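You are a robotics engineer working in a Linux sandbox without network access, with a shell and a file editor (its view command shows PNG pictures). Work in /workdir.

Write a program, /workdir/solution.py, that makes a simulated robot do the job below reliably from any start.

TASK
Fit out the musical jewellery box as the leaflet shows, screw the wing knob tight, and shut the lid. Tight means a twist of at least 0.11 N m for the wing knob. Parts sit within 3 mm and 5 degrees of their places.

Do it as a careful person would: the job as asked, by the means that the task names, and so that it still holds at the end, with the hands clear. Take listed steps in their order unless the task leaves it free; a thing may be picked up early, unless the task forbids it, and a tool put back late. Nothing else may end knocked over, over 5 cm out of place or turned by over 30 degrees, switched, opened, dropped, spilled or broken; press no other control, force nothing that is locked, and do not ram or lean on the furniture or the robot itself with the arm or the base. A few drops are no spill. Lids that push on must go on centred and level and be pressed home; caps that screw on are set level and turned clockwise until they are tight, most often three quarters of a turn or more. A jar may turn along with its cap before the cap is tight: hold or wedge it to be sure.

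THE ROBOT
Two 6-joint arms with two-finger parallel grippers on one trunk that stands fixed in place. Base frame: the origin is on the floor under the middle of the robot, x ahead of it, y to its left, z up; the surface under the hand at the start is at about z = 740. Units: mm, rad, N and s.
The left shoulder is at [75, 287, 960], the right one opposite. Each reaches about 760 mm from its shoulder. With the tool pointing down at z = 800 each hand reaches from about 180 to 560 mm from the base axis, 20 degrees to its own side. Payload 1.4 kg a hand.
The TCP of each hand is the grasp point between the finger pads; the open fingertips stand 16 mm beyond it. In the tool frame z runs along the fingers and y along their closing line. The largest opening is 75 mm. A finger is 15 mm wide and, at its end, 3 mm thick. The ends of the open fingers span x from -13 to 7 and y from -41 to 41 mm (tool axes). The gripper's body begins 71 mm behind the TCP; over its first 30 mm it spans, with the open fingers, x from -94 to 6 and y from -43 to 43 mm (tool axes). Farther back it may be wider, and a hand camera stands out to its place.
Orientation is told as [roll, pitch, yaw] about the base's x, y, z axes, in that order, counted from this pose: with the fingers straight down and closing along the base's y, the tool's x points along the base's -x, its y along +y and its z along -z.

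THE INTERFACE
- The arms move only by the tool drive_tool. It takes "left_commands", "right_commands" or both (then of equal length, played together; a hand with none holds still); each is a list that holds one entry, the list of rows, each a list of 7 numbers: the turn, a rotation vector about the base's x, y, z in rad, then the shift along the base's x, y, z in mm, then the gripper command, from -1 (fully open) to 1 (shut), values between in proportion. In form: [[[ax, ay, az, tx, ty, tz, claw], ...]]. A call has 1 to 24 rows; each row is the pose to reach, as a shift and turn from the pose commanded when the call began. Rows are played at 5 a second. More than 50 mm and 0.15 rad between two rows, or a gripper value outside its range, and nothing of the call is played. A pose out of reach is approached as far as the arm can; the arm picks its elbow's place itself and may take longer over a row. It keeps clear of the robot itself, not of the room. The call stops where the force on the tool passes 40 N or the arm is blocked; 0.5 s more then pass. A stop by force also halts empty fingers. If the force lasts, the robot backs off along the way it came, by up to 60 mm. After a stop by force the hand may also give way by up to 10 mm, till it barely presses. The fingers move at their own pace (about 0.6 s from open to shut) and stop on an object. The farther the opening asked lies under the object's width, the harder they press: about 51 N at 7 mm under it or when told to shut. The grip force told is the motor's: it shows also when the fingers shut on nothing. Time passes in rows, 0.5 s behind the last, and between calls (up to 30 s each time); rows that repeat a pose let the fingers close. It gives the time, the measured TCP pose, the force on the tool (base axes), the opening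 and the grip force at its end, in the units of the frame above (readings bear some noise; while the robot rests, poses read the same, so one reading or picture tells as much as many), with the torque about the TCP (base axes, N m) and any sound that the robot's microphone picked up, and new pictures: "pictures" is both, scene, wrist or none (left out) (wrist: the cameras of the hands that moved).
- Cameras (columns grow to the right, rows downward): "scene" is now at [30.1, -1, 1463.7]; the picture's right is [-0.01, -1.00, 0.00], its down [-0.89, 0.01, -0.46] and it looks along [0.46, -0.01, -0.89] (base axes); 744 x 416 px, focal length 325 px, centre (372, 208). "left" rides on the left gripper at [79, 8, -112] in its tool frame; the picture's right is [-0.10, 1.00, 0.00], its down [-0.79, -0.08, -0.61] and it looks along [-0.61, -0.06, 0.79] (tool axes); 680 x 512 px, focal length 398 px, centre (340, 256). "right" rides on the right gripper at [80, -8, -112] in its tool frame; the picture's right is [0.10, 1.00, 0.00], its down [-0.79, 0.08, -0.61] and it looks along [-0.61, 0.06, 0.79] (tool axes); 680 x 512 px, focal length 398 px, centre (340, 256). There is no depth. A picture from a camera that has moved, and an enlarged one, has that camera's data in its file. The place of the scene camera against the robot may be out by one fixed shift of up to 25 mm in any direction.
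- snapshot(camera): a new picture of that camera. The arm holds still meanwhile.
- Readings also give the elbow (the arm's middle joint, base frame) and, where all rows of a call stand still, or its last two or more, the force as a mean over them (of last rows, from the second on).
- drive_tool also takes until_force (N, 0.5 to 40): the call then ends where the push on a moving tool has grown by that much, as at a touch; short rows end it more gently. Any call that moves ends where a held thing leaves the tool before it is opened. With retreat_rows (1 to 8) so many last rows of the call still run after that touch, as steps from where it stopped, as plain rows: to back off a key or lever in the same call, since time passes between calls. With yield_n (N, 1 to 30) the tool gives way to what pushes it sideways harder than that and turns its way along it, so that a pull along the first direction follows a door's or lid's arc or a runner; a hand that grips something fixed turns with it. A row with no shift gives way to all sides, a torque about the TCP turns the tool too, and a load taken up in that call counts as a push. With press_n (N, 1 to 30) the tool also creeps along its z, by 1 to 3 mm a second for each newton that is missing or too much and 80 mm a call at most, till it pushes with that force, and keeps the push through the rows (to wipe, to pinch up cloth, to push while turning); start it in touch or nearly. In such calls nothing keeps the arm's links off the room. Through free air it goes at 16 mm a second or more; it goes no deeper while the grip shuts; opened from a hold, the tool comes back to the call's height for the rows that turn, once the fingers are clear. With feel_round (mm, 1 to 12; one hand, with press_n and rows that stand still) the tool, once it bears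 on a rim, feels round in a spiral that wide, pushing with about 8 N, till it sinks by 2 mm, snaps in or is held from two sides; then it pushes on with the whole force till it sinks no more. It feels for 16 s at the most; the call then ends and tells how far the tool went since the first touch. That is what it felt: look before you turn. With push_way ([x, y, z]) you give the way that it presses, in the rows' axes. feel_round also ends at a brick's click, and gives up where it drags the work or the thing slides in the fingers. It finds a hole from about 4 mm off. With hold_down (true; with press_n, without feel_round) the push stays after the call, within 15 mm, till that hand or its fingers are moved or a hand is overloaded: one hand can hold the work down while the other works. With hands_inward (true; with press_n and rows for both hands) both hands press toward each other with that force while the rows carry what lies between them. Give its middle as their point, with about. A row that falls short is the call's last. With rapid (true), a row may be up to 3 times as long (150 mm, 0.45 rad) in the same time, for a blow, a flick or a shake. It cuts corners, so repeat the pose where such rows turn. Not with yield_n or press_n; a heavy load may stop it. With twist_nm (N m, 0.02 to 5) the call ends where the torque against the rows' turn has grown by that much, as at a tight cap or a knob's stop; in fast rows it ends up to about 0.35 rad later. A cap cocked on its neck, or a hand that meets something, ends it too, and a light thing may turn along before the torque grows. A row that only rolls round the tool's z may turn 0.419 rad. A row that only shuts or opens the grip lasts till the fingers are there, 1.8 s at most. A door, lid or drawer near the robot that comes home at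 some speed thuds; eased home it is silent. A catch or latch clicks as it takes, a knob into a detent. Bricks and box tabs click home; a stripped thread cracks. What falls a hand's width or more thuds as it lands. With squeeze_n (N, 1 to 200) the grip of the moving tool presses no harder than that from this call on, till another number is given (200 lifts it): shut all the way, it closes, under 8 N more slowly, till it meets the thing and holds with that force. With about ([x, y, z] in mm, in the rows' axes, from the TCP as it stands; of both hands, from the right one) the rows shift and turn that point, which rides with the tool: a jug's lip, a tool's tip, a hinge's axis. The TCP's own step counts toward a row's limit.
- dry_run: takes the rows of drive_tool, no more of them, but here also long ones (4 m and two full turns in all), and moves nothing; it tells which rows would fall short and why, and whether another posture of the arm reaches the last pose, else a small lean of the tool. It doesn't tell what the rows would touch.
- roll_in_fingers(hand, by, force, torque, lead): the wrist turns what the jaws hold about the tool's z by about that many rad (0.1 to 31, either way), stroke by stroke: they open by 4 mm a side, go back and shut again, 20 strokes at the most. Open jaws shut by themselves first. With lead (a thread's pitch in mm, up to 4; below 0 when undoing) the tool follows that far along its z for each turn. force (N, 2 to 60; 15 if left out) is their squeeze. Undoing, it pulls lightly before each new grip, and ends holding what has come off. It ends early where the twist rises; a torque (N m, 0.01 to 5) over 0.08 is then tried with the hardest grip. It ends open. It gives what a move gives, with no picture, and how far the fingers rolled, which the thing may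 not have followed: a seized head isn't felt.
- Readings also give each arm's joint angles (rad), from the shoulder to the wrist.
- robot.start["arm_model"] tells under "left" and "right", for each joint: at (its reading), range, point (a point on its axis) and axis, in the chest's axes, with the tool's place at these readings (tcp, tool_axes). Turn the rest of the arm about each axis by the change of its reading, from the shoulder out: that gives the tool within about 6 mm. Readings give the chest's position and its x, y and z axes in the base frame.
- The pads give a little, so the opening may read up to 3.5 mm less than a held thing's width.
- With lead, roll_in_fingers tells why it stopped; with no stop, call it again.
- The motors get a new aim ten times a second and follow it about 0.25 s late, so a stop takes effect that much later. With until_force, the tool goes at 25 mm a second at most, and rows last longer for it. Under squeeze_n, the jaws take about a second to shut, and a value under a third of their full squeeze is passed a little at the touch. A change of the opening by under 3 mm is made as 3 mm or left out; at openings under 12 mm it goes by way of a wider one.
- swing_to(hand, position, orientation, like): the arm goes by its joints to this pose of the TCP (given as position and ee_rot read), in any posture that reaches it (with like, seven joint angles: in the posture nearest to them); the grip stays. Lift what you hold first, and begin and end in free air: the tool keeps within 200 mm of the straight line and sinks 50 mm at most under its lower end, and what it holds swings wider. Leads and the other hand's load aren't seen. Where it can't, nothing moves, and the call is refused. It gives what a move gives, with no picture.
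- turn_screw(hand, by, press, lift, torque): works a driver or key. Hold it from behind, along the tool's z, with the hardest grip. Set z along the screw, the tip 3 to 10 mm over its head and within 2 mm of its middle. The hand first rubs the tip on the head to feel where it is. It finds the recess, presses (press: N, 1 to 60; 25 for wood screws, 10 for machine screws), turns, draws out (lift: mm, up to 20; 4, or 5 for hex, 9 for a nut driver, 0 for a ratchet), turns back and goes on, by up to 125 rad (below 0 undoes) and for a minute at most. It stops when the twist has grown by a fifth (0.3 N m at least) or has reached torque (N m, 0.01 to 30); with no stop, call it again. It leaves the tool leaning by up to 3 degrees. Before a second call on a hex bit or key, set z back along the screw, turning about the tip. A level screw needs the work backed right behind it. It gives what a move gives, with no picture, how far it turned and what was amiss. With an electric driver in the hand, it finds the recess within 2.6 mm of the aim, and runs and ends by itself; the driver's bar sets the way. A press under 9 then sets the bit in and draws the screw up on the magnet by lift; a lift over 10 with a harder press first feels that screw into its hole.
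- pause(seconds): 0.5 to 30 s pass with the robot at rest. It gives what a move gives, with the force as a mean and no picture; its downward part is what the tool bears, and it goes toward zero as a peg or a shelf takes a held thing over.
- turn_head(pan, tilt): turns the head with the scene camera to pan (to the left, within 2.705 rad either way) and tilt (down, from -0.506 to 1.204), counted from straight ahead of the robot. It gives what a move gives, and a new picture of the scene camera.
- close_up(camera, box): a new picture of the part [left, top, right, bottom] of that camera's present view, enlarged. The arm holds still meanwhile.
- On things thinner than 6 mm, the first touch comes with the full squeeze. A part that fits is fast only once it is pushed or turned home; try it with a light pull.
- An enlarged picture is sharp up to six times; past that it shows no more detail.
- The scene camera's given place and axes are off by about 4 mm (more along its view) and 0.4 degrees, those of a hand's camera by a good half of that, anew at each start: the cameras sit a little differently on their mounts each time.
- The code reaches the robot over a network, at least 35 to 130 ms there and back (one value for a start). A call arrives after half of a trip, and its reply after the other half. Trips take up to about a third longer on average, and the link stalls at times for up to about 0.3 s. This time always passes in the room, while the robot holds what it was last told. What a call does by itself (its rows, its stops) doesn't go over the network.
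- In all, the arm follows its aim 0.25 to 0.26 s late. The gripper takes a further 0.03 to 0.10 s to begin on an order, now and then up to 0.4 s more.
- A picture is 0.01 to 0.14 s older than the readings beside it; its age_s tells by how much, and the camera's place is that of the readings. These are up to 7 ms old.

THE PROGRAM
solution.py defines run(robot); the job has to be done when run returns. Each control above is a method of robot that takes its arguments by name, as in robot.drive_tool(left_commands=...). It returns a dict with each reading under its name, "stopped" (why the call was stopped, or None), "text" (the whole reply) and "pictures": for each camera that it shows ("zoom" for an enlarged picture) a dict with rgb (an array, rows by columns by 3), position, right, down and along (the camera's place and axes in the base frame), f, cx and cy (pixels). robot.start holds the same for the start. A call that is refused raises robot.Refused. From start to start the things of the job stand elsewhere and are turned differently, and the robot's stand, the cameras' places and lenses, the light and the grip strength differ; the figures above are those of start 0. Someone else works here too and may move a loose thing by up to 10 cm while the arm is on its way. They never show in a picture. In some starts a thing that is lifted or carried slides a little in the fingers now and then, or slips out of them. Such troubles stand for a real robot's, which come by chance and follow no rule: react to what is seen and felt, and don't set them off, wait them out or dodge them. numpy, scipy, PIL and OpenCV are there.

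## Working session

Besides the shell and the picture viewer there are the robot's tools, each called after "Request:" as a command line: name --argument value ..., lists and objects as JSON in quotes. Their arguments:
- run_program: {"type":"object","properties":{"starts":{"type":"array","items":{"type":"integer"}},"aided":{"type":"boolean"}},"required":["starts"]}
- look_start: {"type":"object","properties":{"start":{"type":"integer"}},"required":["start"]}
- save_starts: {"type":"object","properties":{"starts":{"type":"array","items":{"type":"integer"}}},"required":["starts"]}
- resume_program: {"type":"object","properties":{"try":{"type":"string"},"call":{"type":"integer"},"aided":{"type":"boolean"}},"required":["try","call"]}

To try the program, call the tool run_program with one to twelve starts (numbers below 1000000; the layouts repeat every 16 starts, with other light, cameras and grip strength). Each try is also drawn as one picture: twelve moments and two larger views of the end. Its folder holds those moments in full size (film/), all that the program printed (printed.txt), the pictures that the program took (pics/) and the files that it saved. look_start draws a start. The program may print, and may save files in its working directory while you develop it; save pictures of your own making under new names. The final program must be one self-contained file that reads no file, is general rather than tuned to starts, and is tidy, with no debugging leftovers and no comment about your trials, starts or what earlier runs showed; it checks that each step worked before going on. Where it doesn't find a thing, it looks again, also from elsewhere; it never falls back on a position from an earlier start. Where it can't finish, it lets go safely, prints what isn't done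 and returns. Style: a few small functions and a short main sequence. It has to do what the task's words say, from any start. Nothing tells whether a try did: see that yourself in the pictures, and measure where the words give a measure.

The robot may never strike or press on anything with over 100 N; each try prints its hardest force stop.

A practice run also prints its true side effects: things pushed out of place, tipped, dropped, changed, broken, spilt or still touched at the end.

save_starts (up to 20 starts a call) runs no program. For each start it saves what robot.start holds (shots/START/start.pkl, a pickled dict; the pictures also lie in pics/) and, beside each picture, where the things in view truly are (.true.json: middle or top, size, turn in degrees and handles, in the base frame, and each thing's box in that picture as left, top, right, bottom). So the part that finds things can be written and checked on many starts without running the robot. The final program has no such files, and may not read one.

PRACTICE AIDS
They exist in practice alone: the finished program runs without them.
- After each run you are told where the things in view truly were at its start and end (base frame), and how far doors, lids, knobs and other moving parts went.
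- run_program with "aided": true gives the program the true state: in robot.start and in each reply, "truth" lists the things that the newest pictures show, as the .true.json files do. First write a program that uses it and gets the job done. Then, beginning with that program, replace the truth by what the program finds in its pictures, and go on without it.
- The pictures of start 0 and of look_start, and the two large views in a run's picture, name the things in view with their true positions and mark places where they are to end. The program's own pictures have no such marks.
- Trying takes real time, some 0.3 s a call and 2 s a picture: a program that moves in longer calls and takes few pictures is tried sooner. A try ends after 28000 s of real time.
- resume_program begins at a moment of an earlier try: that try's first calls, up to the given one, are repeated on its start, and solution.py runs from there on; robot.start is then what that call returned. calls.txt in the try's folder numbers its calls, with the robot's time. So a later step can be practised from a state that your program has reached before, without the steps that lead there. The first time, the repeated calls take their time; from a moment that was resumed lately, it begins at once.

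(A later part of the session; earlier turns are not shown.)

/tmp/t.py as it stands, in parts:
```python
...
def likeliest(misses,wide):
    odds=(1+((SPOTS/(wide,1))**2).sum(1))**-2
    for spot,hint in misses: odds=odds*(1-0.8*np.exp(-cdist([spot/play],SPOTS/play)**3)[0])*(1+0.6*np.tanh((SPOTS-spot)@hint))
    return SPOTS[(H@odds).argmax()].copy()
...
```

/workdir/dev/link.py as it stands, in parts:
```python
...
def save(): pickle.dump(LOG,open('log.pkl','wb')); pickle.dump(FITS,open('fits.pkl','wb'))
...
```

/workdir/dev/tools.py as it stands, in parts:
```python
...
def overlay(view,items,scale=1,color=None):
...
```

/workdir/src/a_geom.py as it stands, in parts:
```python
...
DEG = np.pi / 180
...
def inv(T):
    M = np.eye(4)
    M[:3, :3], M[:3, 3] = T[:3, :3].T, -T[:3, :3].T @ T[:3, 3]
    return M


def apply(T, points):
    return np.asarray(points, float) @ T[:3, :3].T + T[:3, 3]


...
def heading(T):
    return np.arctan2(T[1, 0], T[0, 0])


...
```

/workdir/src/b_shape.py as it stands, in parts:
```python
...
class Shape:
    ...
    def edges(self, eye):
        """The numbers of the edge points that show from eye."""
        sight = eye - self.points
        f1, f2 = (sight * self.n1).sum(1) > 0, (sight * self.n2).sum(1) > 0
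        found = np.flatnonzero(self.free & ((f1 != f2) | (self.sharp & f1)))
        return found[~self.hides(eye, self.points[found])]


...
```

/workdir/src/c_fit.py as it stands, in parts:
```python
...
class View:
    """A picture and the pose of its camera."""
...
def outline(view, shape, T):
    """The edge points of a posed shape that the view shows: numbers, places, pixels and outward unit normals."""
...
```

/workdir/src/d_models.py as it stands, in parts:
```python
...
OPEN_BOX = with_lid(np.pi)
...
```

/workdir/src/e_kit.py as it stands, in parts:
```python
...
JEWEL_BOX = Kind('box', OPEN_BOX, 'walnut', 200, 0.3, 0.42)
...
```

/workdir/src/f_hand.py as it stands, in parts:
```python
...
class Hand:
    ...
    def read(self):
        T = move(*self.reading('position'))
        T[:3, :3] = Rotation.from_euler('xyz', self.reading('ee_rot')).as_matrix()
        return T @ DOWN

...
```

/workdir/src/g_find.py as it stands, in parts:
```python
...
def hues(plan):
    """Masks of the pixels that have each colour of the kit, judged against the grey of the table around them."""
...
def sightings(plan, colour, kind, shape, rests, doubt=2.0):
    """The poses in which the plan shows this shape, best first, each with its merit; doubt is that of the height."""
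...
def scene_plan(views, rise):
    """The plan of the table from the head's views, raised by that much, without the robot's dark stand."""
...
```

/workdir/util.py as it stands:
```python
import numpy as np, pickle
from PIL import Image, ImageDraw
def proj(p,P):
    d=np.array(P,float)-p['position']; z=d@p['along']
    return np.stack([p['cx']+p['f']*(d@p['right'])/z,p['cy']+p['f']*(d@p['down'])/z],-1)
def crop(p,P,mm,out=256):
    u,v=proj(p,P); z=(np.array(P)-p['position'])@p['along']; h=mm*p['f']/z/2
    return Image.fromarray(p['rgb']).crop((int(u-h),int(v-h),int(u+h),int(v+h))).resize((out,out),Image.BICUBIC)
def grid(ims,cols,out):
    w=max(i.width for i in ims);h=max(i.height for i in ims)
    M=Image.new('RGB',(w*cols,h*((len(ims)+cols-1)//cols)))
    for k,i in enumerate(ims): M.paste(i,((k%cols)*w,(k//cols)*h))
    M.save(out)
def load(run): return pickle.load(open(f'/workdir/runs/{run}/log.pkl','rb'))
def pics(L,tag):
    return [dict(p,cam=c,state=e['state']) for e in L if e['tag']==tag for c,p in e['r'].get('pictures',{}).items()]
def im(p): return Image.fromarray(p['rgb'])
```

```bash
cd /workdir; cat src/c_fit.py; cat dev/dv.py; cat dev/sm.sh
```

```text
# ---------------------------------------------------------------- fitting shapes to pictures

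UNSEEN = 0.2  # the edge strength that is assumed where nothing can be seen


class View:
    """A picture and the pose of its camera."""

    def __init__(self, picture):
        self.rgb, self.f = picture['rgb'], picture['f']
        self.centre = np.array([picture['cx'], picture['cy']]) - 0.5
        self.size = np.array(self.rgb.shape[1::-1])
        self.pose = move(*picture['position'])
        self.pose[:3, :3] = Rotation.from_matrix(np.c_[picture['right'], picture['down'], picture['along']]).as_matrix()
        self.tone = cv2.GaussianBlur(np.log(self.rgb.astype(np.float32) + 20), (0, 0), 0.7)
        self.blockers, self.mask = [], np.ones(self.rgb.shape[:2], bool)

    @property
    def eye(self):
        return self.pose[:3, 3]

    def project(self, points):
        p = apply(inv(self.pose), points)
        return self.centre + self.f * p[..., :2] / np.maximum(p[..., 2:], 1)

    def on_level(self, pixels, z):
        rays = np.c_[(np.reshape(pixels, (-1, 2)) - self.centre) / self.f, np.ones(np.size(pixels) // 2)]
        rays = rays @ self.pose[:3, :3].T
        return self.eye + rays * (z - self.eye[2]) / rays[:, 2:]

    def shows(self, points, border=4):
        uv = self.project(points)
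        seen = ((uv > border) & (uv < self.size - 1 - border)).all(1) & ((points - self.eye) @ self.pose[:3, 2] > 20)
        seen[seen] = self.mask[tuple(uv[seen].astype(int).T[::-1])]
        for shape, T, margin in self.blockers:
            seen[seen] = ~shape.hides(apply(inv(T), self.eye), apply(inv(T), points[seen]), margin)
        return seen

    def silhouette(self, shape, T):
        covered = np.zeros(self.mask.shape, np.uint8)
        for solid in shape.solids:
            cv2.fillConvexPoly(covered, cv2.convexHull(self.project(apply(T, solid)).astype(np.int32)), 1)
        return covered > 0

    def sample(self, uv):
        uv = uv.astype(np.float32)
        return cv2.remap(self.tone, uv[..., 0], uv[..., 1], cv2.INTER_LINEAR, borderMode=cv2.BORDER_REPLICATE)


def contrast(step):
    """How much two neighbouring tones differ; a change of hue counts more than one of brightness."""
    grey = step.mean(-1, keepdims=True)
    return np.sqrt(grey[..., 0] ** 2 + 3 * ((step - grey) ** 2).sum(-1))


def outline(view, shape, T):
    """The edge points of a posed shape that the view shows: numbers, places, pixels and outward unit normals."""
    index = shape.edges(apply(inv(T), view.eye))
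    index = index[view.shows(apply(T, shape.points[index]))]
    points = apply(T, shape.points[index])
    uv = view.project(points)
    tangent, outward = (view.project(points + 0.1 * way[index] @ T[:3, :3].T) - uv for way in (shape.along, shape.n1 + shape.n2))
    normal = tangent[:, ::-1] * (1, -1) / (np.linalg.norm(tangent, axis=1, keepdims=True) + 1e-9)
    return index, points, uv, np.copysign(1, (normal * outward).sum(1, keepdims=True)) * normal


def rarity(normal):
    """Weights, of mean one, that give the few edges in an odd direction their say."""
    sector = np.round(np.arctan2(normal[:, 1], normal[:, 0]) * 8 / np.pi).astype(int) % 8
    counts = np.bincount(sector, minlength=8)
    weight = (counts + np.roll(counts, 1) + np.roll(counts, -1) + 0.03 * len(normal))[sector] ** -0.7
    return sector, weight / weight.mean()


def edge_profiles(view, uv, normal, reach):
    """Edge strength, from 0 to 1, at whole pixels along each normal."""
    offsets = np.arange(-reach - 2, reach + 3)
    line = uv[:, None] + offsets[:, None] * normal[:, None]
    side = (normal[:, ::-1] * (1, -1))[:, None]
    tones = [view.sample(line + k * side) for k in (-1.5, 0, 1.5)]
    mean = sum(tones) / 3
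    across = contrast(mean[:, 2:] - mean[:, :-2]) / 2
    along = contrast(tones[2] - tones[0])[:, 1:-1] / 3
    strength = np.maximum(across - 0.8 * along - 0.006, 0)
    return strength / (strength + 0.03), across


def match_edges(view, uv, normal, reach):
    """For each point, the offset along its normal to the likeliest edge, and how sure that edge is."""
    strength, across = edge_profiles(view, uv, normal, reach)
    peak = (across[:, 1:-1] >= across[:, 2:]) & (across[:, 1:-1] > across[:, :-2])
    offsets = np.arange(-reach, reach + 1)
    merit = peak * strength[:, 1:-1] * np.exp(-0.5 * (offsets / (0.7 * reach)) ** 2)
    best, rows = merit.argmax(1), np.arange(len(uv))
    a, b, c = (across[rows, best + k] for k in range(3))
    fine = np.clip(0.5 * (a - c) / (a - 2 * b + c - 1e-9), -0.5, 0.5)
    return offsets[best] + fine, (peak * strength[:, 1:-1])[rows, best]


def refine(views, shape, T, spread, reaches=(10, 6, 4, 3, 2), prior=None):
    """Draws a posed shape onto the edges in the views.

    spread is the prior's doubt in mm and rad and, where a seventh is given, the pixels by which blur may swell the outline.
    Gives the pose, the share of its outline that is borne out, and the pose's information matrix."""
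    prior = T if prior is None else prior
    belief = np.diag(1 / np.r_[spread, 1e-4][:7] ** 2)
    support, information = 0.0, belief
    for reach in reaches:
        rows, offsets, sure = [], [], []
        for view in views:
            _, points, uv, normal = outline(view, shape, T)
            if len(uv):
                offset, weight = match_edges(view, uv, normal, reach)
                local = apply(inv(view.pose), points)
                slope = np.c_[normal, -(normal * local[:, :2]).sum(1) / local[:, 2]] * view.f / local[:, 2:]
                slope = slope @ view.pose[:3, :3].T
                rows.append(np.c_[slope, np.cross(points - T[:3, 3], slope), np.ones(len(uv))])
                offsets.append(offset)
                sure.append(weight * rarity(normal)[1])
        if sum(map(len, rows)) < 10:
            return T, 0.0, belief[:6, :6]
        rows, offsets, sure = np.vstack(rows), np.concatenate(offsets), np.concatenate(sure)
        d, back = np.zeros(7), np.r_[between(T, prior), 0]
        for scale in reach * np.array([0.7, 0.45, 0.3, 0.22]):
            weight = sure / (1 + ((offsets - rows @ d) / scale) ** 2) ** 2 / max(1.0, 2 * scale) ** 2
            information = belief + rows.T @ (rows * weight[:, None])
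            d = np.linalg.solve(information, rows.T @ (weight * offsets) + belief @ back)
        support = float(np.mean(sure * np.exp(-0.5 * (offsets - rows @ d) ** 2)))
        T = nudge(T, d[:6])
    return T, support, information[:6, :6]


def edge_maps(tone):
    """Edge strength, from 0 to 1, across each of eight directions."""
    gy, gx = np.gradient(tone, axis=(0, 1))
    slopes = np.array([contrast(gx * np.cos(a) + gy * np.sin(a)) for a in np.arange(8) * np.pi / 8], np.float32)
    maps = np.maximum(slopes - np.roll(slopes, 4, 0) - 0.006, 0)
    return maps / (maps + 0.04)


def slide_onto(view, shape, T, reach, turns=(0.0,), grain=1.2, keep=3):
    """The best few poses among those that are T slid across the view and turned about the vertical."""
    poses = [nudge(T, np.array([0, 0, 0, 0, 0, angle])) for angle in turns]
    drawn = [(M, *outline(view, shape, M)[1:]) for M in poses]
    drawn = [item for item in drawn if len(item[1]) > 10]
    if not drawn:
        return []
    scale = view.f / np.mean([apply(inv(view.pose), points)[:, 2].mean() for _, points, _, _ in drawn])
    cell = max(1.0, grain * scale)
    n = int(np.ceil(reach * scale / cell))
    spanned = np.vstack([uv for _, _, uv, _ in drawn])
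    corner = spanned.min(0) - (n + 2) * cell
    grid = corner + cell * np.moveaxis(np.indices((np.ptp(spanned, axis=0) / cell).astype(int) + 2 * n + 6), 0, -1)
    grid = grid.transpose(1, 0, 2).astype(np.float32)
    tone = cv2.remap(cv2.GaussianBlur(view.tone, (0, 0), 0.45 * cell), grid, None, cv2.INTER_LINEAR)
    seen = ndimage.minimum_filter(cv2.remap(view.mask.astype(np.uint8), grid, None, cv2.INTER_NEAREST), 5) > 0
    windows = sliding_window_view(np.where(seen, edge_maps(tone), UNSEEN), (2 * n + 1, 2 * n + 1), (1, 2))
    found = []
    for M, _, uv, normal in drawn:
        thin = 1 + len(uv) // 300
        col, row = (np.round((uv[::thin] - corner) / cell).astype(int) - n).T
        sector, weight = rarity(normal[::thin])
        score = np.average(windows[sector, row, col], axis=0, weights=weight)
        for r, c in np.argwhere((score == ndimage.maximum_filter(score, 5)) & (score > 0.75 * score.max())):
            found.append((score[r, c], move(*view.pose[:3, :2] @ (c - n, r - n) * cell / scale) @ M))
    return [M for _, M in sorted(found, key=lambda item: -item[0])[:keep]]


def locate(view, shape, T, spread, reach, variants=((0,) * 6,)):
    """The best fit of a shape within reach mm of T, or of T nudged by one of the variants, and its support."""
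    def best(guesses):
        rough = sorted((refine([view], shape, M, spread, (9, 6, 4), T) for M in guesses), key=lambda fit: -fit[1])
        return max((refine([view], shape, M, spread, (4, 3, 2, 2), T) for M, _, _ in rough[:3]), key=lambda fit: fit[1])

    grain = max(0.8, shape.radius / 60)
    starts = [nudge(T, np.array(d)) for d in variants]
    fit = best([T] + [M for start in starts for M in slide_onto(view, shape, start, reach, grain=grain, keep=2)])
    for _ in range(3):
        rival = best(neighbours(view, shape, fit[0], fit[2])) if fit[1] else fit
        if rival[1] < fit[1] + 0.01:
            break
        fit = rival
    return fit[:2]


def neighbours(view, shape, T, information):
    """Poses that put the outline some pixels away, since a fit may have caught on an edge next to the right one."""
    _, points, uv, normal = outline(view, shape, T)
    units = np.array([1, 1, 1, *[1 / shape.radius] * 3])
    for way in np.linalg.eigh(information * units * units[:, None])[1].T * units:
        moved = view.project(apply(nudge(T, way) @ inv(T), points)) - uv
        size = min(1 / (np.sqrt(np.mean((moved * normal).sum(1) ** 2)) + 1e-6), 0.012 * shape.radius + 0.2)
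        yield from (nudge(T, pixels * size * way) for pixels in (-12, -5, 5, 12))
"""python3 dev/dv.py RUN from to : believed vs true divider at each miss"""
import pickle,numpy as np,sys,re
run=sys.argv[1]; a,b=map(int,sys.argv[2:4]); L=pickle.load(open(f'/workdir/runs/{run}/log.pkl','rb')); last=''
for line in open(f'/workdir/runs/{run}/notes.txt'):
    w=line.split()
    if not w or not w[0].isdigit() or not a<=int(w[0])<=b: continue
    k=int(w[0])
    if w[2]=='held': last=' '.join(w[3:])
    elif w[2]=='miss':
        t=L[k-1]['r'].get('truth',[]); t=t['things'] if isinstance(t,dict) else t
        bx=[x for x in t if x['name']=='jewellery box'][0]; y=np.radians(bx['yaw']); R=np.array([[np.cos(y),np.sin(y)],[-np.sin(y),np.cos(y)]])
        d=max([x for x in t if 'divider' in x['name'] and 'rack' not in x['name']],key=lambda x:x['centre'][2])
        print(k,'miss',w[3],re.search(r'\[.*?\]',line)[0],'held',last,'TRUE',(R@(np.array(d['centre'][:2])-bx['centre'][:2])).round().tolist(),d['centre'][2],'yaw',(d['yaw']-bx['yaw']+45)%90-45,'tilt',d['tilt'])
    elif w[2] in('way','TROUBLE','pass','seize','slid','rummage','down','release','pressed','proud','inspect','adopt'): print(line.strip()[:140])
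#!/bin/bash
# summary of runs
cd /workdir
for r in $(for a in "$@"; do ls -d runs/${a}*; done); do
echo "== $r  $(tail -1 $r/printed.txt | cut -c1-80)"
awk '$3=="STEP"{s=$NF} $3=="peck"{p[s]++} END{for(k in p) printf "%s:%d ",k,p[k]; print ""}' $r/notes.txt
grep -E "TROUBLE|SOUND|STOPPED|rummage|pressed|hemmed|tight |REFUSED|thread " $r/notes.txt | cut -c1-130
done
```

```bash
cd /workdir; dev/sm.sh 054 | cut -c1-120 | head -120
```

```text
== runs/054_start0  left: []
divider:16 movement:2 cover:1 
44 75s TROUBLE the long divider has slipped out (injected)
57 97s rummage long divider rack 0.54 [-11.4 39.0 16.8 98.1 25.7 0.5]
206 312s TROUBLE the long divider does not go in
253 368s TROUBLE the long divider does not go in
285 415s rummage long divider box 0.42 [-171.1 -191.8 0.1 0.1 0.0 150.9]
350 528s TROUBLE the short divider has slipped out (injected)
363 552s rummage short divider box 0.45 [-0.5 -15.8 32.7 74.8 60.2 -85.0]
373 593s TROUBLE the fingers missed the short divider
386 619s rummage short divider box 0.49 [-2.9 -19.4 34.9 70.6 62.2 -74.1]
== runs/054_start1  left: []
divider:22 movement:1 cover:3 
41 74s TROUBLE the long divider has slipped out (injected)
54 95s rummage long divider box 0.47 [1.2 -9.3 18.4 0.4 -11.2 -179.3]
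112 197s TROUBLE the short divider has slipped out (injected)
125 220s rummage short divider box 0.43 [-32.7 -42.0 35.1 -74.8 67.0 74.6]
293 469s TROUBLE the short divider does not go in
339 526s TROUBLE the short divider does not go in
372 581s rummage short divider rack 0.37 [157.7 39.5 1.2 0.6 -0.9 25.5]
== runs/054_start12  left: []
divider:3 movement:1 cover:3 
73 112s TROUBLE the short divider has slipped out (injected)
92 151s rummage short divider rack 0.36 [9.0 -47.3 8.5 -0.3 -3.3 0.6]
105 200s TROUBLE the fingers missed the short divider
124 239s rummage short divider rack 0.38 [8.7 -43.7 7.2 -1.3 -1.3 -0.9]
257 445s STOPPED stopped in row 10 (left hand): the held thing left the tool; the commanded pose is now the measured one
258 445s TROUBLE the cover has slipped out
278 489s rummage cover box 0.57 [-106.9 92.6 1.9 -0.5 -3.1 44.6]
313 539s TROUBLE the fingers do not get down to the cover
== runs/054_start13  left: []
divider:4 movement:1 cover:10 
81 122s TROUBLE the short divider has slipped out (injected)
100 166s rummage short divider rack 0.35 [5.8 -45.9 7.3 -11.3 -1.0 0.6]
199 331s TROUBLE the movement has slipped out (injected)
== runs/054_start2  left: ['fit the cover']
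divider:7 movement:4 
45 81s TROUBLE the long divider has slipped out (injected)
62 114s rummage long divider box 0.44 [5.9 -5.6 31.8 0.4 0.7 -179.3]
329 507s TROUBLE the cover has slipped out (injected)
344 537s rummage cover box 0.27 [36.0 3.9 36.3 -33.2 -29.0 -19.5]
374 597s rummage cover box 0.25 [22.8 -1.0 24.0 -9.7 23.4 -86.3]
457 781s TROUBLE no cover is to be seen
470 805s rummage cover box 0.23 [42.5 3.3 32.2 8.0 -0.8 -89.2]
500 866s rummage cover box 0.25 [33.6 4.3 37.8 -13.4 -35.9 66.5]
583 1052s TROUBLE no cover is to be seen
596 1076s rummage cover box 0.21 [44.9 -0.0 32.8 -55.5 -28.4 153.6]
626 1138s rummage cover box 0.26 [34.0 4.5 37.9 -12.5 -35.5 66.9]
709 1324s TROUBLE no cover is to be seen
== runs/054_start3  left: []
divider:3 movement:2 cover:2 
171 246s TROUBLE the movement has slipped out (injected)
277 418s TROUBLE the cover has slipped out (injected)
289 437s rummage cover rest 0.48 [-31.6 2.7 7.4 4.1 10.0 -179.6]
318 481s STOPPED stopped in row 9 (right hand): the held thing left the tool; the commanded pose is now the measured one
319 481s TROUBLE the cover has slipped out
335 512s rummage cover rest 0.61 [-55.4 3.9 9.7 25.5 1.7 -176.1]
370 565s pressed [-1.1  -0.31  3.15]
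390 598s pressed [-1.19  0.    3.25]
== runs/054_start36  left: []
pad:2 
== runs/054_start4  left: []
pad:2 
54 109s TROUBLE the box is not where it was
98 187s STOPPED stopped in row 1 (right hand): the held thing left the tool; the commanded pose is now the measured one
== runs/054_start5  left: ['fit the long divider']
divider:23 
172 233s TROUBLE the long divider does not go in
212 287s TROUBLE the long divider does not go in
263 352s TROUBLE the long divider does not go in
266 355s TROUBLE there is no room for the long divider
269 357s TROUBLE there is no room for the long divider
274 359s TROUBLE there is no room for the long divider
279 362s TROUBLE there is no room for the long divider
282 363s TROUBLE there is no room for the long divider
285 365s TROUBLE there is no room for the long divider
290 367s TROUBLE there is no room for the long divider
295 370s TROUBLE there is no room for the long divider
298 371s TROUBLE there is no room for the long divider
== runs/054_start52  left: []
pad:2 
== runs/054_start7  left: []
divider:51 movement:1 cover:1 
113 172s TROUBLE the short divider has slipped out (injected)
126 194s rummage short divider rack 0.44 [-17.5 -0.3 8.8 -0.1 2.3 0.6]
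295 429s TROUBLE the short divider does not go in
588 788s TROUBLE the short divider does not go in
623 845s rummage short divider box 0.63 [-99.5 -189.3 0.8 0.3 -1.1 -152.8]
673 930s TROUBLE the movement has slipped out (injected)
== runs/054_start9  left: []
divider:5 movement:3 cover:3 
43 79s TROUBLE the long divider has slipped out (injected)
56 103s rummage long divider rack 0.53 [0.5 42.0 16.6 -16.7 -136.7 115.4]
66 148s TROUBLE the fingers missed the long divider
79 173s rummage long divider rack 0.62 [1.2 35.8 9.1 15.8 124.9 -128.3]
167 329s TROUBLE the fingers missed the short divider
214 402s TROUBLE the short divider has slipped out (injected)
231 436s rummage short divider rack 0.46 [-8.0 -44.3 7.0 0.6 12.9 -179.3]
249 486s STOPPED stopped in row 1 (right hand): the held thing left the tool; the commanded pose is now the measured one
286 536s TROUBLE the fingers missed the short divider
485 839s pressed [-1.05  0.84  1.37]
506 868s pressed [-1.2  -0.52  2.38]
```

```bash
cd /workdir; grep -n "STEP\|TROUBLE" runs/054_start5/notes.txt; python3 dev/dv.py 054_start5 0 500 | head -50
```

```text
2:0 0s STEP fit the long divider
139:172 233s TROUBLE the long divider does not go in
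172:212 287s TROUBLE the long divider does not go in
205:263 352s TROUBLE the long divider does not go in
208:266 355s TROUBLE there is no room for the long divider
212:269 357s TROUBLE there is no room for the long divider
216:274 359s TROUBLE there is no room for the long divider
220:279 362s TROUBLE there is no room for the long divider
223:282 363s TROUBLE there is no room for the long divider
226:285 365s TROUBLE there is no room for the long divider
230:290 367s TROUBLE there is no room for the long divider
234:295 370s TROUBLE there is no room for the long divider
237:298 371s TROUBLE there is no room for the long divider
24 48s way long divider 1.43 [('right', 10, 5.1, 37.1, 0), ('right', 10, 5.1, 21.1, 0)]
38 68s seize 4.10 5.10
41 72s way long divider 1.07 [('right', False, 5.1, 0, 0), ('right', 10, 5.1, 21.1, 0)]
56 miss 1 [ 0.17 -0.36 -3.15] held 0.79 [-1.2 0.2 -0.3 0.5 0.6 0.1] TRUE [3.0, 0.0] 782.0 yaw 0.0 tilt 3
66 miss 1 [-0.42 -0.64 -4.98] held 0.76 [-1.8 0.2 -1.3 0.5 0.4 0.4] TRUE [3.0, 0.0] 783.0 yaw 0.0 tilt 2
71 miss 1 [-1.87 -0.93 -8.02] held 0.75 [-2.8 0.2 -1.6 0.5 0.5 0.6] TRUE [3.0, -1.0] 780.0 yaw 1.0 tilt 4
78 miss 1 [ 0.9  -2.92 -8.3 ] held 0.75 [-3.0 0.2 -1.5 0.6 0.5 0.6] TRUE [6.0, -2.0] 779.0 yaw 1.0 tilt 5
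87 miss 1 [ 0.49 -2.44 -9.58] held 0.74 [-3.4 0.2 -1.5 0.6 0.5 0.7] TRUE [6.0, -2.0] 778.0 yaw 1.0 tilt 5
93 miss 1 [ 0.16 -3.14 -9.83] held 0.72 [-3.5 0.2 -1.3 0.6 0.6 0.7] TRUE [6.0, -2.0] 778.0 yaw 1.0 tilt 6
101 miss 1 [  0.04  -2.77 -10.06] held 0.72 [-3.6 0.2 -1.1 0.6 0.7 0.6] TRUE [7.0, -2.0] 778.0 yaw 1.0 tilt 5
107 miss 1 [  0.11  -3.38 -10.3 ] held 0.73 [-3.7 0.2 -1.0 0.6 0.8 0.7] TRUE [7.0, -3.0] 778.0 yaw 1.0 tilt 5
112 miss 1 [  0.56  -3.6  -10.29] held 0.73 [-3.7 0.2 -1.1 0.7 0.9 0.6] TRUE [7.0, -3.0] 778.0 yaw 1.0 tilt 6
116 miss 1 [  0.53  -3.64 -10.48] held 0.73 [-3.8 0.2 -1.0 0.7 0.9 0.7] TRUE [7.0, -3.0] 777.0 yaw 1.0 tilt 6
121 miss 1 [ -0.71  -3.45 -10.82] held 0.74 [-3.9 0.2 -0.9 0.7 0.9 0.7] TRUE [6.0, -3.0] 778.0 yaw 1.0 tilt 6
126 miss 1 [  0.14  -3.4  -11.  ] held 0.70 [-4.0 0.2 -1.5 0.7 0.6 0.7] TRUE [7.0, -3.0] 777.0 yaw 1.0 tilt 6
133 miss 1 [ -1.32  -3.98 -11.42] held 0.70 [-4.1 0.2 -1.4 0.7 0.6 0.7] TRUE [5.0, -4.0] 776.0 yaw 1.0 tilt 6
138 miss 1 [ -0.14  -3.9  -11.48] held 0.69 [-4.2 0.2 -1.3 0.7 0.7 0.7] TRUE [7.0, -3.0] 776.0 yaw 1.0 tilt 6
142 198s down 0 [-3.5 -0.7 11.9 -0.2 0.8 -0.4] [0.24, 0.07, 0.02]
143 200s down 3 [-3.1 -1.5 11.8 -0.1 0.9 -0.5] [0.11, -0.02, -0.02]
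145 200s release [-2.7 0.2 12.6 -0.1 0.8 -0.7]
156 215s down 0 [-5.0 -2.7 12.5 -0.8 1.3 0.0] [-0.16, 0.01, 0.15]
157 216s down 3 [-5.0 -2.8 12.4 -0.8 1.3 0.0] [0.09, -0.03, 0.09]
159 217s release [-3.5 -4.8 12.6 -0.0 1.4 0.1]
169 231s down 0 [-4.9 -2.1 11.7 -0.8 1.7 -0.0] [-0.07, 0.05, 0.09]
170 233s down 3 [-4.9 -2.4 11.7 -0.7 1.5 -0.1] [0.06, 0.03, 0.07]
172 233s release [-5.0 -0.2 12.5 -0.7 1.5 0.2]
172 233s TROUBLE the long divider does not go in
175 237s way long divider 1.53 [('right', False, 5.1, 0, 0), ('right', 11, 5.1, 21.1, 0)]
186 256s down 0 [-3.9 -1.3 11.7 -0.2 0.9 0.1] [-0.38, -0.09, -0.03]
187 258s down 3 [-3.5 -1.9 11.8 -0.3 0.7 -0.0] [-0.32, -0.09, -0.11]
189 259s release [-3.1 -2.3 12.5 -0.2 0.9 -0.1]
198 271s down 0 [-3.8 -1.2 12.2 -0.5 1.2 0.1] [-0.32, -0.04, -0.02]
199 273s down 3 [-3.8 -1.4 12.1 -0.5 1.0 0.1] [-0.13, -0.1, -0.03]
201 274s release [-3.9 -1.2 12.8 -0.5 1.2 0.2]
209 285s down 0 [-4.4 -1.9 12.1 -0.6 1.1 0.0] [-0.38, -0.07, -0.1]
210 286s down 3 [-4.4 -2.0 12.0 -0.6 1.1 0.0] [-0.17, -0.09, -0.12]
212 287s release [-4.6 -1.8 12.7 -0.6 1.2 -0.0]
212 287s TROUBLE the long divider does not go in
215 291s way long divider 10.08 [('right', False, 5.1, 0, 0), ('right', 11, 5.1, 21.1, 0)]
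231 315s down 0 [-5.4 -2.1 12.7 -0.7 1.4 0.1] [0.21, 0.02, 0.14]
232 316s down 3 [-5.0 -3.0 12.4 -0.7 1.4 0.0] [0.1, 0.02, 0.1]
234 317s release [-4.9 -3.7 12.5 0.0 1.8 0.2]
250 337s down 0 [-6.3 -2.4 12.1 -0.7 1.3 0.1] [0.11, 0.06, 0.1]
251 338s down 3 [-6.4 -2.4 12.0 -0.6 1.4 0.1] [0.08, -0.01, 0.05]
253 339s release [-6.7 -0.8 12.5 -0.6 1.4 0.4]
260 349s down 0 [-4.6 -1.6 12.0 -0.6 1.6 0.0] [-0.1, -0.02, 0.06]
261 351s down 3 [-4.7 -1.6 11.9 -0.6 1.3 0.0] [-0.12, -0.05, 0.09]
263 352s release [-4.1 -1.1 12.6 -0.5 1.4 -0.0]
263 352s TROUBLE the long divider does not go in
266 355s TROUBLE there is no room for the long divider
```

```bash
cd /workdir; ls -t dev/*.py /tmp/*.py 2>/dev/null | head -8; f=$(grep -l "along" /tmp/*.py dev/*.py 2>/dev/null | xargs ls -t | head -1); echo $f; cat $f | head -70
```

```text
/tmp/t.py
dev/dv.py
dev/_s1.py
/tmp/e1.py
dev/st.py
dev/_inj.py
dev/link.py
/tmp/e.py
/tmp/t.py
import numpy as np
from itertools import product
from scipy.spatial.distance import cdist
SPOTS=np.array(list(product(np.linspace(-4,4,33),repeat=2))); play=np.array((2.2,0.65))
H=np.exp(-cdist(SPOTS/play,SPOTS/play)**3)
def likeliest(misses,wide):
    odds=(1+((SPOTS/(wide,1))**2).sum(1))**-2
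    for spot,hint in misses: odds=odds*(1-0.8*np.exp(-cdist([spot/play],SPOTS/play)**3)[0])*(1+0.6*np.tanh((SPOTS-spot)@hint))
    return SPOTS[(H@odds).argmax()].copy()
def trial(rng,mode,sx,wide,hx):
    x0=rng.normal(0,sx); y0={e:rng.normal(0,0.8) for e in(1,-1)}; M={1:[],-1:[]}; last=1; A={e:np.zeros(2) for e in(1,-1)}; along=0
    for n in range(1,31):
        x={'old':(A[1][0]+A[-1][0])/2,'last':A[last][0],'sum':A[1][0]+A[-1][0],'int':along}[mode]+rng.normal(0,0.7)
        y={e:A[e][1]+rng.normal(0,0.55) for e in A}
        bad=[e for e in A if (x-x0)*e>2.0] or [e for e in A if abs(y[e]-y0[e])>0.75 and (x0-x)*e<3]
        if not bad: return n
        last=e=bad[rng.integers(len(bad))]; along=np.clip(along-e*hx,-4,4)
        M[e].append((np.array([x,y[e]])+rng.normal(0,0.3,2),np.array([-e*hx,rng.normal(0,0.15)]))); A[e]=likeliest(M[e],wide)
    return 31
for mode,wide,hx in (('old',1,.4),('last',1,.4),('last',1.6,.4),('sum',1.6,.4),('sum',1.6,1),('sum',1,.4),('sum',1,1),('int',1.6,.4),('int',1.6,.7)):
    o=[]
    for sx in (0.8,2.2):
        rng=np.random.default_rng(1); r=np.array([trial(rng,mode,sx,wide,hx) for _ in range(300)]); o.append('%.1f >16: %.2f'%(r.mean(),(r>16).mean()))
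    print(mode,wide,hx,*o,sep=' | ')
```

```bash
cd /workdir; python3 dev/dv.py 054_start7 230 330 | cut -c1-150 | head -40; echo; python3 dev/dv.py 054_start0 60 206 | cut -c1-150| head -30
```

```text
233 miss 1 [-2.    1.69 -3.28] held 0.79 [1.9 -0.1 0.4 -0.5 -0.4 0.5] TRUE [-37.0, 3.0] 784.0 yaw 1.0 tilt 3
240 miss 1 [-2.67 -1.18 -3.91] held 0.79 [2.1 -0.1 0.5 -0.5 -0.4 0.5] TRUE [-35.0, 1.0] 784.0 yaw 0.0 tilt 3
246 miss 1 [-2.28 -1.66 -4.09] held 0.80 [2.1 -0.1 0.5 -0.5 -0.4 0.5] TRUE [-34.0, 2.0] 784.0 yaw 0.0 tilt 3
257 miss 1 [-1.57  1.26 -4.13] held 0.78 [2.1 -0.2 0.5 -0.5 -0.4 0.5] TRUE [-36.0, 4.0] 784.0 yaw 1.0 tilt 3
264 miss 1 [-2.98 -0.7  -4.44] held 0.79 [2.2 -0.2 0.5 -0.5 -0.4 0.5] TRUE [-35.0, 1.0] 784.0 yaw 0.0 tilt 3
269 miss 1 [-2.49 -0.03 -4.57] held 0.79 [2.2 -0.2 0.5 -0.5 -0.4 0.5] TRUE [-35.0, 2.0] 783.0 yaw 1.0 tilt 4
278 miss 1 [-2.86 -4.   -3.95] held 0.79 [2.2 -0.2 0.5 -0.5 -0.4 0.5] TRUE [-33.0, 2.0] 784.0 yaw -1.0 tilt 4
286 miss 1 [-2.91  1.08 -5.05] held 0.80 [2.3 -0.2 0.5 -0.5 -0.4 0.5] TRUE [-35.0, 2.0] 783.0 yaw 2.0 tilt 4
294 miss 1 [-5.16  4.99 -7.08] held 0.80 [2.4 -0.2 0.5 -0.5 -0.4 0.6] TRUE [-38.0, 1.0] 782.0 yaw 2.0 tilt 3
295 429s TROUBLE the short divider does not go in
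298 432s way short divider 12.07 [('left', False, 5.1, 0, 0), ('left', 20, 5.1, 21.1, 0)]
311 miss 1 [-2.23  0.83 -5.38] held 0.79 [2.4 -0.2 0.5 -0.5 -0.4 0.5] TRUE [-36.0, 3.0] 782.0 yaw 0.0 tilt 5
327 miss 1 [-1.9   0.52 -5.47] held 0.79 [2.5 -0.2 0.5 -0.5 -0.4 0.6] TRUE [-36.0, 4.0] 783.0 yaw 0.0 tilt 4

69 143s seize 24.40 26
72 147s way long divider 9.78 [('left', False, 26, 0, 0), ('right', 10, 5.1, 21.1, 0)]
78 159s pass 0.47 [-0.3 -2.8 -1.0 0.3 2.5 0.4]
80 161s pass 0.44 [-0.1 0.9 -0.6 -0.1 -0.0 -0.0]
88 170s seize 4.10 5.10
92 179s way long divider 1.32 [('right', False, 5.1, 0, 0), ('right', 10, 5.1, 21.1, 0)]
103 miss 1 [-0.96  1.37 -4.09] held 0.72 [1.7 -0.0 0.9 0.4 -0.3 -0.3] TRUE [-2.0, -1.0] 779.0 yaw 0.0 tilt 4
120 miss 1 [-0.9  -1.83 -5.39] held 0.71 [1.7 0.0 1.3 0.3 -0.3 -0.4] TRUE [-2.0, 1.0] 780.0 yaw -1.0 tilt 4
131 miss 1 [-1.51  1.52 -7.27] held 0.69 [2.1 0.0 1.2 0.3 -0.3 -0.5] TRUE [-2.0, -1.0] 779.0 yaw 0.0 tilt 5
148 miss 1 [ -0.94   3.01 -11.92] held 0.70 [2.8 0.1 1.9 0.2 0.1 -0.7] TRUE [-4.0, -2.0] 776.0 yaw 0.0 tilt 6
156 miss 1 [ -1.1    3.81 -12.08] held 0.70 [2.9 0.1 1.6 0.2 -0.1 -0.8] TRUE [-4.0, -3.0] 775.0 yaw -1.0 tilt 7
171 270s down 0 [-1.9 -2.0 13.1 -0.9 0.2 0.1] [-0.19, 0.07, -0.03]
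172 272s down 3 [-2.2 -2.0 12.6 -0.9 0.2 0.1] [-0.11, 0.05, -0.02]
174 273s release [-1.4 -2.2 14.6 -0.8 -0.1 0.1]
190 293s down 0 [-3.2 -1.5 12.8 -0.4 0.6 -0.1] [-0.05, 0.09, 0.01]
191 294s down 3 [-3.2 -1.8 12.3 -0.3 0.6 -0.1] [-0.05, 0.08, -0.02]
193 295s release [-2.3 -1.7 14.2 -0.4 0.4 -0.1]
203 309s down 0 [-3.1 -1.5 12.7 -0.4 0.9 -0.1] [-0.09, 0.07, 0.05]
204 311s down 3 [-3.4 -1.5 12.5 -0.4 0.6 -0.0] [-0.12, 0.11, 0.02]
206 312s release [-2.3 -1.6 14.1 -0.3 0.5 -0.0]
206 312s TROUBLE the long divider does not go in
```

```bash
mkdir -p /tmp/w; cat > /tmp/w/t2.py <<'E'
import numpy as np
exec(open('/tmp/t.py').read().split('def trial')[0])
LINE=np.linspace(-6,6,41)
def fits(off,play): return np.exp(-(np.maximum(off,0)/play)**3)
D=abs(LINE-LINE[:,None])
def joint(M,sx,px,py,k):
    g=[]
    for e in(1,-1):
        o=np.outer((1+(LINE/sx)**2)**-0.75,(1+LINE**2)**-1.5)
        for (x,y),h in M[e]: o=o*(1-k*np.outer(fits(e*(x-LINE),px),fits(abs(y-LINE),py)))*(1+0.6*np.tanh((LINE-y)*h[1]))
        g.append(o@fits(D,1.0))
    G=np.einsum('ax,xb,xc->abc',fits(D,2.0),*g,optimize=True)
    return LINE[list(np.unravel_index(G.argmax(),G.shape))]
def trial(rng,mode,sx,par):
    x0=rng.normal(0,sx); y0={e:rng.normal(0,0.8) for e in(1,-1)}; M={1:[],-1:[]}; along=0; a=np.zeros(3); piv=0; mp=0
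    for n in range(1,31):
        x=a[0]+rng.normal(0,0.7); y={1:a[1]+rng.normal(0,0.55),-1:a[2]+rng.normal(0,0.55)}
        bad=[e for e in y if (x-x0)*e>2.0] or [e for e in y if abs(y[e]-y0[e])>0.75 and (x0-x)*e<3]
        if not bad: return n,mp
        e=bad[rng.integers(len(bad))]; piv+=e; mp=max(mp,abs(piv))
        if rng.random()<0.1: e=-e
        M[e].append((np.array([x,y[e]])+rng.normal(0,0.3,2),np.array([-e*0.4,rng.normal(0,0.15)])))
        if mode=='int': along=np.clip(along-e*par,-4,4); a=np.array([along,likeliest(M[1],1.6)[1],likeliest(M[-1],1.6)[1]])
        else: a=joint(M,*par)
    return 31,mp
for mode,par in (('int',.4),('int',.7),('j',(1.5,2.0,.75,.8)),('j',(2.5,2.0,.75,.8)),('j',(2.5,1.5,.9,.8)),('j',(4,1.5,.9,.8)),('j',(2.5,1.5,.9,.6))):
    o=[]
    for sx in (0.8,2.2,3.5):
        rng=np.random.default_rng(1); r=np.array([trial(rng,mode,sx,par) for _ in range(300)]); o.append('%.1f >16: %.2f piv>4: %.2f'%(r[:,0].mean(),(r[:,0]>16).mean(),(r[:,1]>4).mean()))
    print(mode,par,*o,sep=' | ')
E
cd /tmp/w; time python3 t2.py; cd /workdir; sed -n 1,200p runs/054_start5/notes.txt | awk '$1>=38 && $1<=72' | cut -c1-170
```

```text
int | 0.4 | 4.9 >16: 0.06 piv>4: 0.11 | 7.0 >16: 0.12 piv>4: 0.22 | 10.9 >16: 0.25 piv>4: 0.44
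int | 0.7 | 4.8 >16: 0.07 piv>4: 0.07 | 6.3 >16: 0.09 piv>4: 0.18 | 9.5 >16: 0.20 piv>4: 0.35
j | (1.5, 2.0, 0.75, 0.8) | 4.5 >16: 0.05 piv>4: 0.09 | 7.7 >16: 0.12 piv>4: 0.34 | 11.6 >16: 0.29 piv>4: 0.51
j | (2.5, 2.0, 0.75, 0.8) | 4.6 >16: 0.04 piv>4: 0.08 | 6.9 >16: 0.10 piv>4: 0.25 | 8.8 >16: 0.17 piv>4: 0.36
j | (2.5, 1.5, 0.9, 0.8) | 5.7 >16: 0.08 piv>4: 0.10 | 7.1 >16: 0.12 piv>4: 0.24 | 10.1 >16: 0.21 piv>4: 0.40
j | (4, 1.5, 0.9, 0.8) | 7.2 >16: 0.12 piv>4: 0.10 | 7.4 >16: 0.12 piv>4: 0.21 | 9.1 >16: 0.18 piv>4: 0.29
j | (2.5, 1.5, 0.9, 0.6) | 5.1 >16: 0.07 piv>4: 0.09 | 6.9 >16: 0.11 piv>4: 0.25 | 10.0 >16: 0.22 piv>4: 0.41
38 68s seize 4.10 5.10
41 72s held 0.68 [-0.5 0.1 -1.6 0.5 -0.5 0.0]
41 72s way long divider 1.07 [('right', False, 5.1, 0, 0), ('right', 10, 5.1, 21.1, 0)]
44 77s held 0.75 [-0.5 0.2 -0.7 0.5 -0.0 0.0]
44 77s sight box 0.73 [-3.2 -0.6 -3.0 -0.5 0.2 -0.3]
47 80s held 0.76 [-0.5 0.2 -0.9 0.5 -0.1 0.0]
47 80s sight box 0.73 [-0.2 0.2 -0.3 -0.0 -0.0 0.0]
47 80s aims [0. 0. 0.] [0. 0. 0.]
55 90s peck [6.0 3.0 11.2 0.8 -1.7 0.1] [-0.5 -1.0 -4.6 -0.5 0.5 0.1] 4.90 [-0.36, -0.08, 0.04]
56 90s held 0.79 [-1.2 0.2 -0.3 0.5 0.6 0.1]
56 90s sight box 0.72 [-0.4 0.1 0.2 -0.1 -0.1 0.1]
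56 90s miss 1 [ 0.17 -0.36 -3.15] [-0.44  1.71  0.  ]
58 93s held 0.78 [-1.2 0.2 -0.3 0.6 0.7 0.2]
58 93s sight box 0.72 [0.7 1.0 0.1 0.1 -0.0 -0.0]
58 93s aims [ 0.01 -0.52 -3.15] [0. 0. 0.]
65 101s peck [6.4 2.6 11.7 0.9 -1.5 0.0] [-0.4 -0.8 -2.8 -0.3 0.6 -0.0] 4.30 [-0.3, -0.05, 0.01]
66 101s held 0.76 [-1.8 0.2 -1.3 0.5 0.4 0.4]
66 101s sight box 0.73 [-0.6 -0.9 -0.2 -0.1 -0.0 -0.0]
66 101s miss 1 [-0.42 -0.64 -4.98] [-0.77  1.1   0.  ]
68 104s held 0.76 [-1.8 0.2 -1.3 0.5 0.4 0.5]
68 104s sight box 0.73 [0.6 1.0 0.2 0.1 0.0 0.1]
68 104s aims [ 0.32 -0.57 -4.98] [0. 0. 0.]
70 108s peck [6.5 3.2 12.5 0.7 -1.4 0.2] [-1.3 -0.2 -4.5 -0.7 1.0 0.2] 4.30 [-0.36, -0.05, 0.04]
71 108s held 0.75 [-2.8 0.2 -1.6 0.5 0.5 0.6]
71 108s sight box 0.72 [-0.6 -1.2 -0.1 -0.1 -0.0 -0.0]
71 108s miss 1 [-1.87 -0.93 -8.02] [-2.75  1.68  0.  ]
real	0m19.185s
user	0m37.928s
sys	0m0.048s
```

```bash
cd /workdir; cat dev/env.py; cat dev/st.py; grep -n "survey\|learn\|TROUBLE\|INJECT" runs/054_start13/notes.txt | cut -c1-150; ls runs/054_start13/pics | head -30
```

```text
import glob
for f in sorted(glob.glob('/workdir/src/*.py'))+['/workdir/dev/tools.py']: exec(compile(open(f).read(),f,'exec'))
"""python3 dev/st.py runs/NNN/strayKKK.pkl ... : reruns stray, draws /tmp/a.png"""
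exec(open('/workdir/dev/env.py').read())
KINDS={k.name:k for k in (LONG,SHORT,WORKS,PLATE,WING_KNOB,RING_ROLL,CUSHION,EARRING_PAD)}
NM={'box':'jewellery box','movement':'music movement','cover':'movement cover','pillow':'watch pillow'}
def unpack(F):
    P=F['pose']; v=View(dict(rgb=cv2.imdecode(F['rgb'],1),f=F['f'],cx=F['centre'][0]+.5,cy=F['centre'][1]+.5,position=P[:3,3],right=P[:3,0],down=P[:3,1],along=P[:3,2]))
    v.mask=np.unpackbits(F['mask'])[:v.mask.size].reshape(v.mask.shape)>0; v.blockers=[(Shape(b,50),M,m) for b,M,m in F['blockers']]; return v
SH=[OPEN_BOX,RACK,REST]+[k.shape for k in KINDS.values()]
def shape_of(sol): return next(s for s in SH if len(s.solids)==len(sol) and s.solids[0].shape==sol[0].shape and np.allclose(s.solids[0],sol[0]))
def case(f):
    d=pickle.load(open(f,'rb')); return [unpack(v) for v in d['views']],[(shape_of(s),T) for s,T in d['known']],KINDS[d['kind']],d['spot'],d
if __name__=='__main__':
  rows=[]
  for f in sys.argv[1:]:
    views,known,kind,spot,d=case(f); t0=time.time(); m,T=stray(views,known,kind,spot)
    tr=[x for t in d['truth'] if t for x in (t['things'] if isinstance(t,dict) else t) if x['name']==NM.get(kind.name,kind.name) and norm(np.array(x['centre'][:2])-spot[:2,3])<130]
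    print(f,kind.name,'%.2f (was %.2f)'%(m,d['out'][0]),apply(T,kind.shape.middle).round(),'tilt %d'%(np.arccos(T[2,2])/DEG),'%.0fs'%(time.time()-t0),sorted({(*x['centre'],x.get('tilt')) for x in tr}),flush=True)
    ims=[]
    for v in views:
        v.mask=np.ones_like(v.mask); c=v.project(apply(T,kind.shape.middle)); im=overlay(v,[(kind.shape,T)],1,(0,255,0)); ims.append(im.crop((c[0]-150,c[1]-110,c[0]+150,c[1]+110)))
    rows.append(np.hstack([np.array(i) for i in ims]+[np.zeros((220,300,3),np.uint8)]*(3-len(ims))))
  Image.fromarray(np.vstack(rows)).save('/tmp/a.png')
3:13 12s survey []
4:18 33s learn left 0.70 [-9.6 -11.7 5.6 -2.4 -0.8 0.6]
5:25 49s learn right 0.71 [-2.7 9.7 1.8 2.1 0.1 -4.7]
32:79 120s INJECT lift short divider [308.  18. 785.]
33:81 122s TROUBLE the short divider has slipped out (injected)
95:197 329s INJECT lift movement [ 209. -551.  788.]
96:199 331s TROUBLE the movement has slipped out (injected)
98:213 338s survey []
99:217 359s learn left 0.60 [1.1 -0.7 1.6 -0.1 -0.2 -0.1]
100:223 375s learn right 0.54 [-10.7 4.2 -2.8 0.7 0.7 0.2]
000_left.json
000_left.png
000_right.json
000_right.png
000_scene.json
000_scene.png
005_scene.json
005_scene.png
006_zoom.json
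006_zoom.png
007_zoom.json
007_zoom.png
008_zoom.json
008_zoom.png
009_zoom.json
009_zoom.png
010_zoom.json
010_zoom.png
011_zoom.json
011_zoom.png
012_zoom.json
012_zoom.png
013_zoom.json
013_zoom.png
014_zoom.json
014_zoom.png
020_left.json
020_left.png
021_left.json
021_left.png
```

```bash
cd /workdir; cat dev/tools.py | head -40; ls runs/054_start13/pics | grep zoom.png | tr '\n' ' '
```

```text
import sys,glob,pickle,os,time
sys.path.insert(0,'/workdir')
from PIL import Image, ImageDraw
from util import grid,load,pics
def overlay(view,items,scale=1,color=None):
    img=cv2.resize(view.rgb,None,fx=scale,fy=scale,interpolation=cv2.INTER_CUBIC).copy()
    for shape,T in items:
        _,_,uv,nm=outline(view,shape,T)
        if not len(uv): continue
        off,w=match_edges(view,uv,nm,2)
        for p,o,ww in zip(uv,off,w):
            c=color or ((0,255,0) if ww>0.2 and abs(o)<1 else (255,0,255))
            cv2.circle(img,tuple(np.round(((p+.5)*scale-.5)*16).astype(int).tolist()),12,c,-1,cv2.LINE_AA,4)
    return Image.fromarray(img)
def toolpose(st,h):
    T=move(*st[h+'_position']); T[:3,:3]=Rotation.from_euler('xyz',st[h+'_ee_rot']).as_matrix(); return T@DOWN
def calibrate(build,par,free,groups,rounds=(4,3,3,2,2),step=2.0,crease=35,spread=(50,50,50,.2,.2,.2)):
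    """groups: list of [views,T]; refines the named dimensions together with the poses"""
    from scipy.optimize import least_squares
    par=dict(par)
    for reach in rounds:
        S=Shape(build(**par),step,crease); obs=[]
        for g in groups:
            if len(g)==2: g+=[g[1].copy(),spread]
            g[1]=refine(g[0],S,g[1],g[3],(reach,reach),prior=g[2])[0]
            o=[]
            for v in g[0]:
                idx,_,uv,nm=outline(v,S,g[1])
                if not len(uv): continue
                off,w=match_edges(v,uv,nm,reach); o.append((v,idx,uv+nm*off[:,None],nm,np.sqrt(w)))
            obs.append(o)
        def res(x):
            C=np.vstack(build(**{**par,**dict(zip(free,x))})); P=C[S.ends[:,0]]*(1-S.share)+C[S.ends[:,1]]*S.share
            out=[(x[:len(free)]-x0[:len(free)])*0.5]
            for k,(g,o) in enumerate(zip(groups,obs)):
                d=x[len(free)+6*k:][:6]; T=nudge(g[1],d); out.append(np.repeat(between(g[2],T)/np.array(g[3])/10,100))
                out+=[((v.project(apply(T,P[idx]))-q)*nm).sum(1)*w for v,idx,q,nm,w in o]
            return np.concatenate(out)
        x0=np.r_[[par[f] for f in free],np.zeros(6*len(groups))]
        s=least_squares(res,x0,loss='cauchy',f_scale=0.25*reach,max_nfev=8,x_scale='jac')
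006_zoom.png 007_zoom.png 008_zoom.png 009_zoom.png 010_zoom.png 011_zoom.png 012_zoom.png 013_zoom.png 014_zoom.png 122_zoom.png 237_zoom.png 238_zoom.png 239_zoom.png 240_zoom.png 241_zoom.png 242_zoom.png 243_zoom.png 244_zoom.png 245_zoom.png 
```

```bash
cd /workdir; cat > /tmp/w/b.py <<'E'
exec(open('/workdir/dev/env.py').read())
import json
def vw(p):
    d=json.load(open(p[:-4]+'.json')); d['rgb']=np.array(Image.open(p).convert('RGB')); return View(d)
R='/workdir/runs/054_start13/'; rise=pickle.load(open(R+'ck.pkl','rb'))['2']['rise']
ims=[]
for rg in (range(6,15),range(237,246)):
    plan=scene_plan([vw(R+'pics/%03d_zoom.png'%k) for k in rg],rise)
    s=sightings(plan,hues(plan)['walnut'],JEWEL_BOX,OPEN_BOX,JEWEL_BOX.rests)
    print([(round(m,2),T[:2,3].round().tolist(),round(heading(T)/DEG),round(len(outline(plan,OPEN_BOX,T)[0])/len(OPEN_BOX.edges(apply(inv(T),plan.eye))),2)) for m,T in s])
    plan.rgb[~plan.mask]//=3
    ims.append(np.array(overlay(plan,[(OPEN_BOX,s[0][1])]).crop((200,150,1100,900)).resize((600,500))))
Image.fromarray(np.hstack(ims)).save('/tmp/a.png')
E
python3 /tmp/w/b.py; head -c 400 runs/054_start13/pics/006_zoom.json
```

```text
[(0.7, [305.0, -150.0], -90, 1.0)]
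[(0.7, [305.0, -150.0], -90, 1.0)]
{"position": [37.8, 0.1, 1470.7], "right": [0.0016, -1.0, 0.0], "down": [-0.8413, -0.0014, -0.5405], "along": [0.5405, 0.0009, -0.8413], "f": 1245.5, "cx": 912.9, "cy": 360.1, "age_s": 0.139}
```

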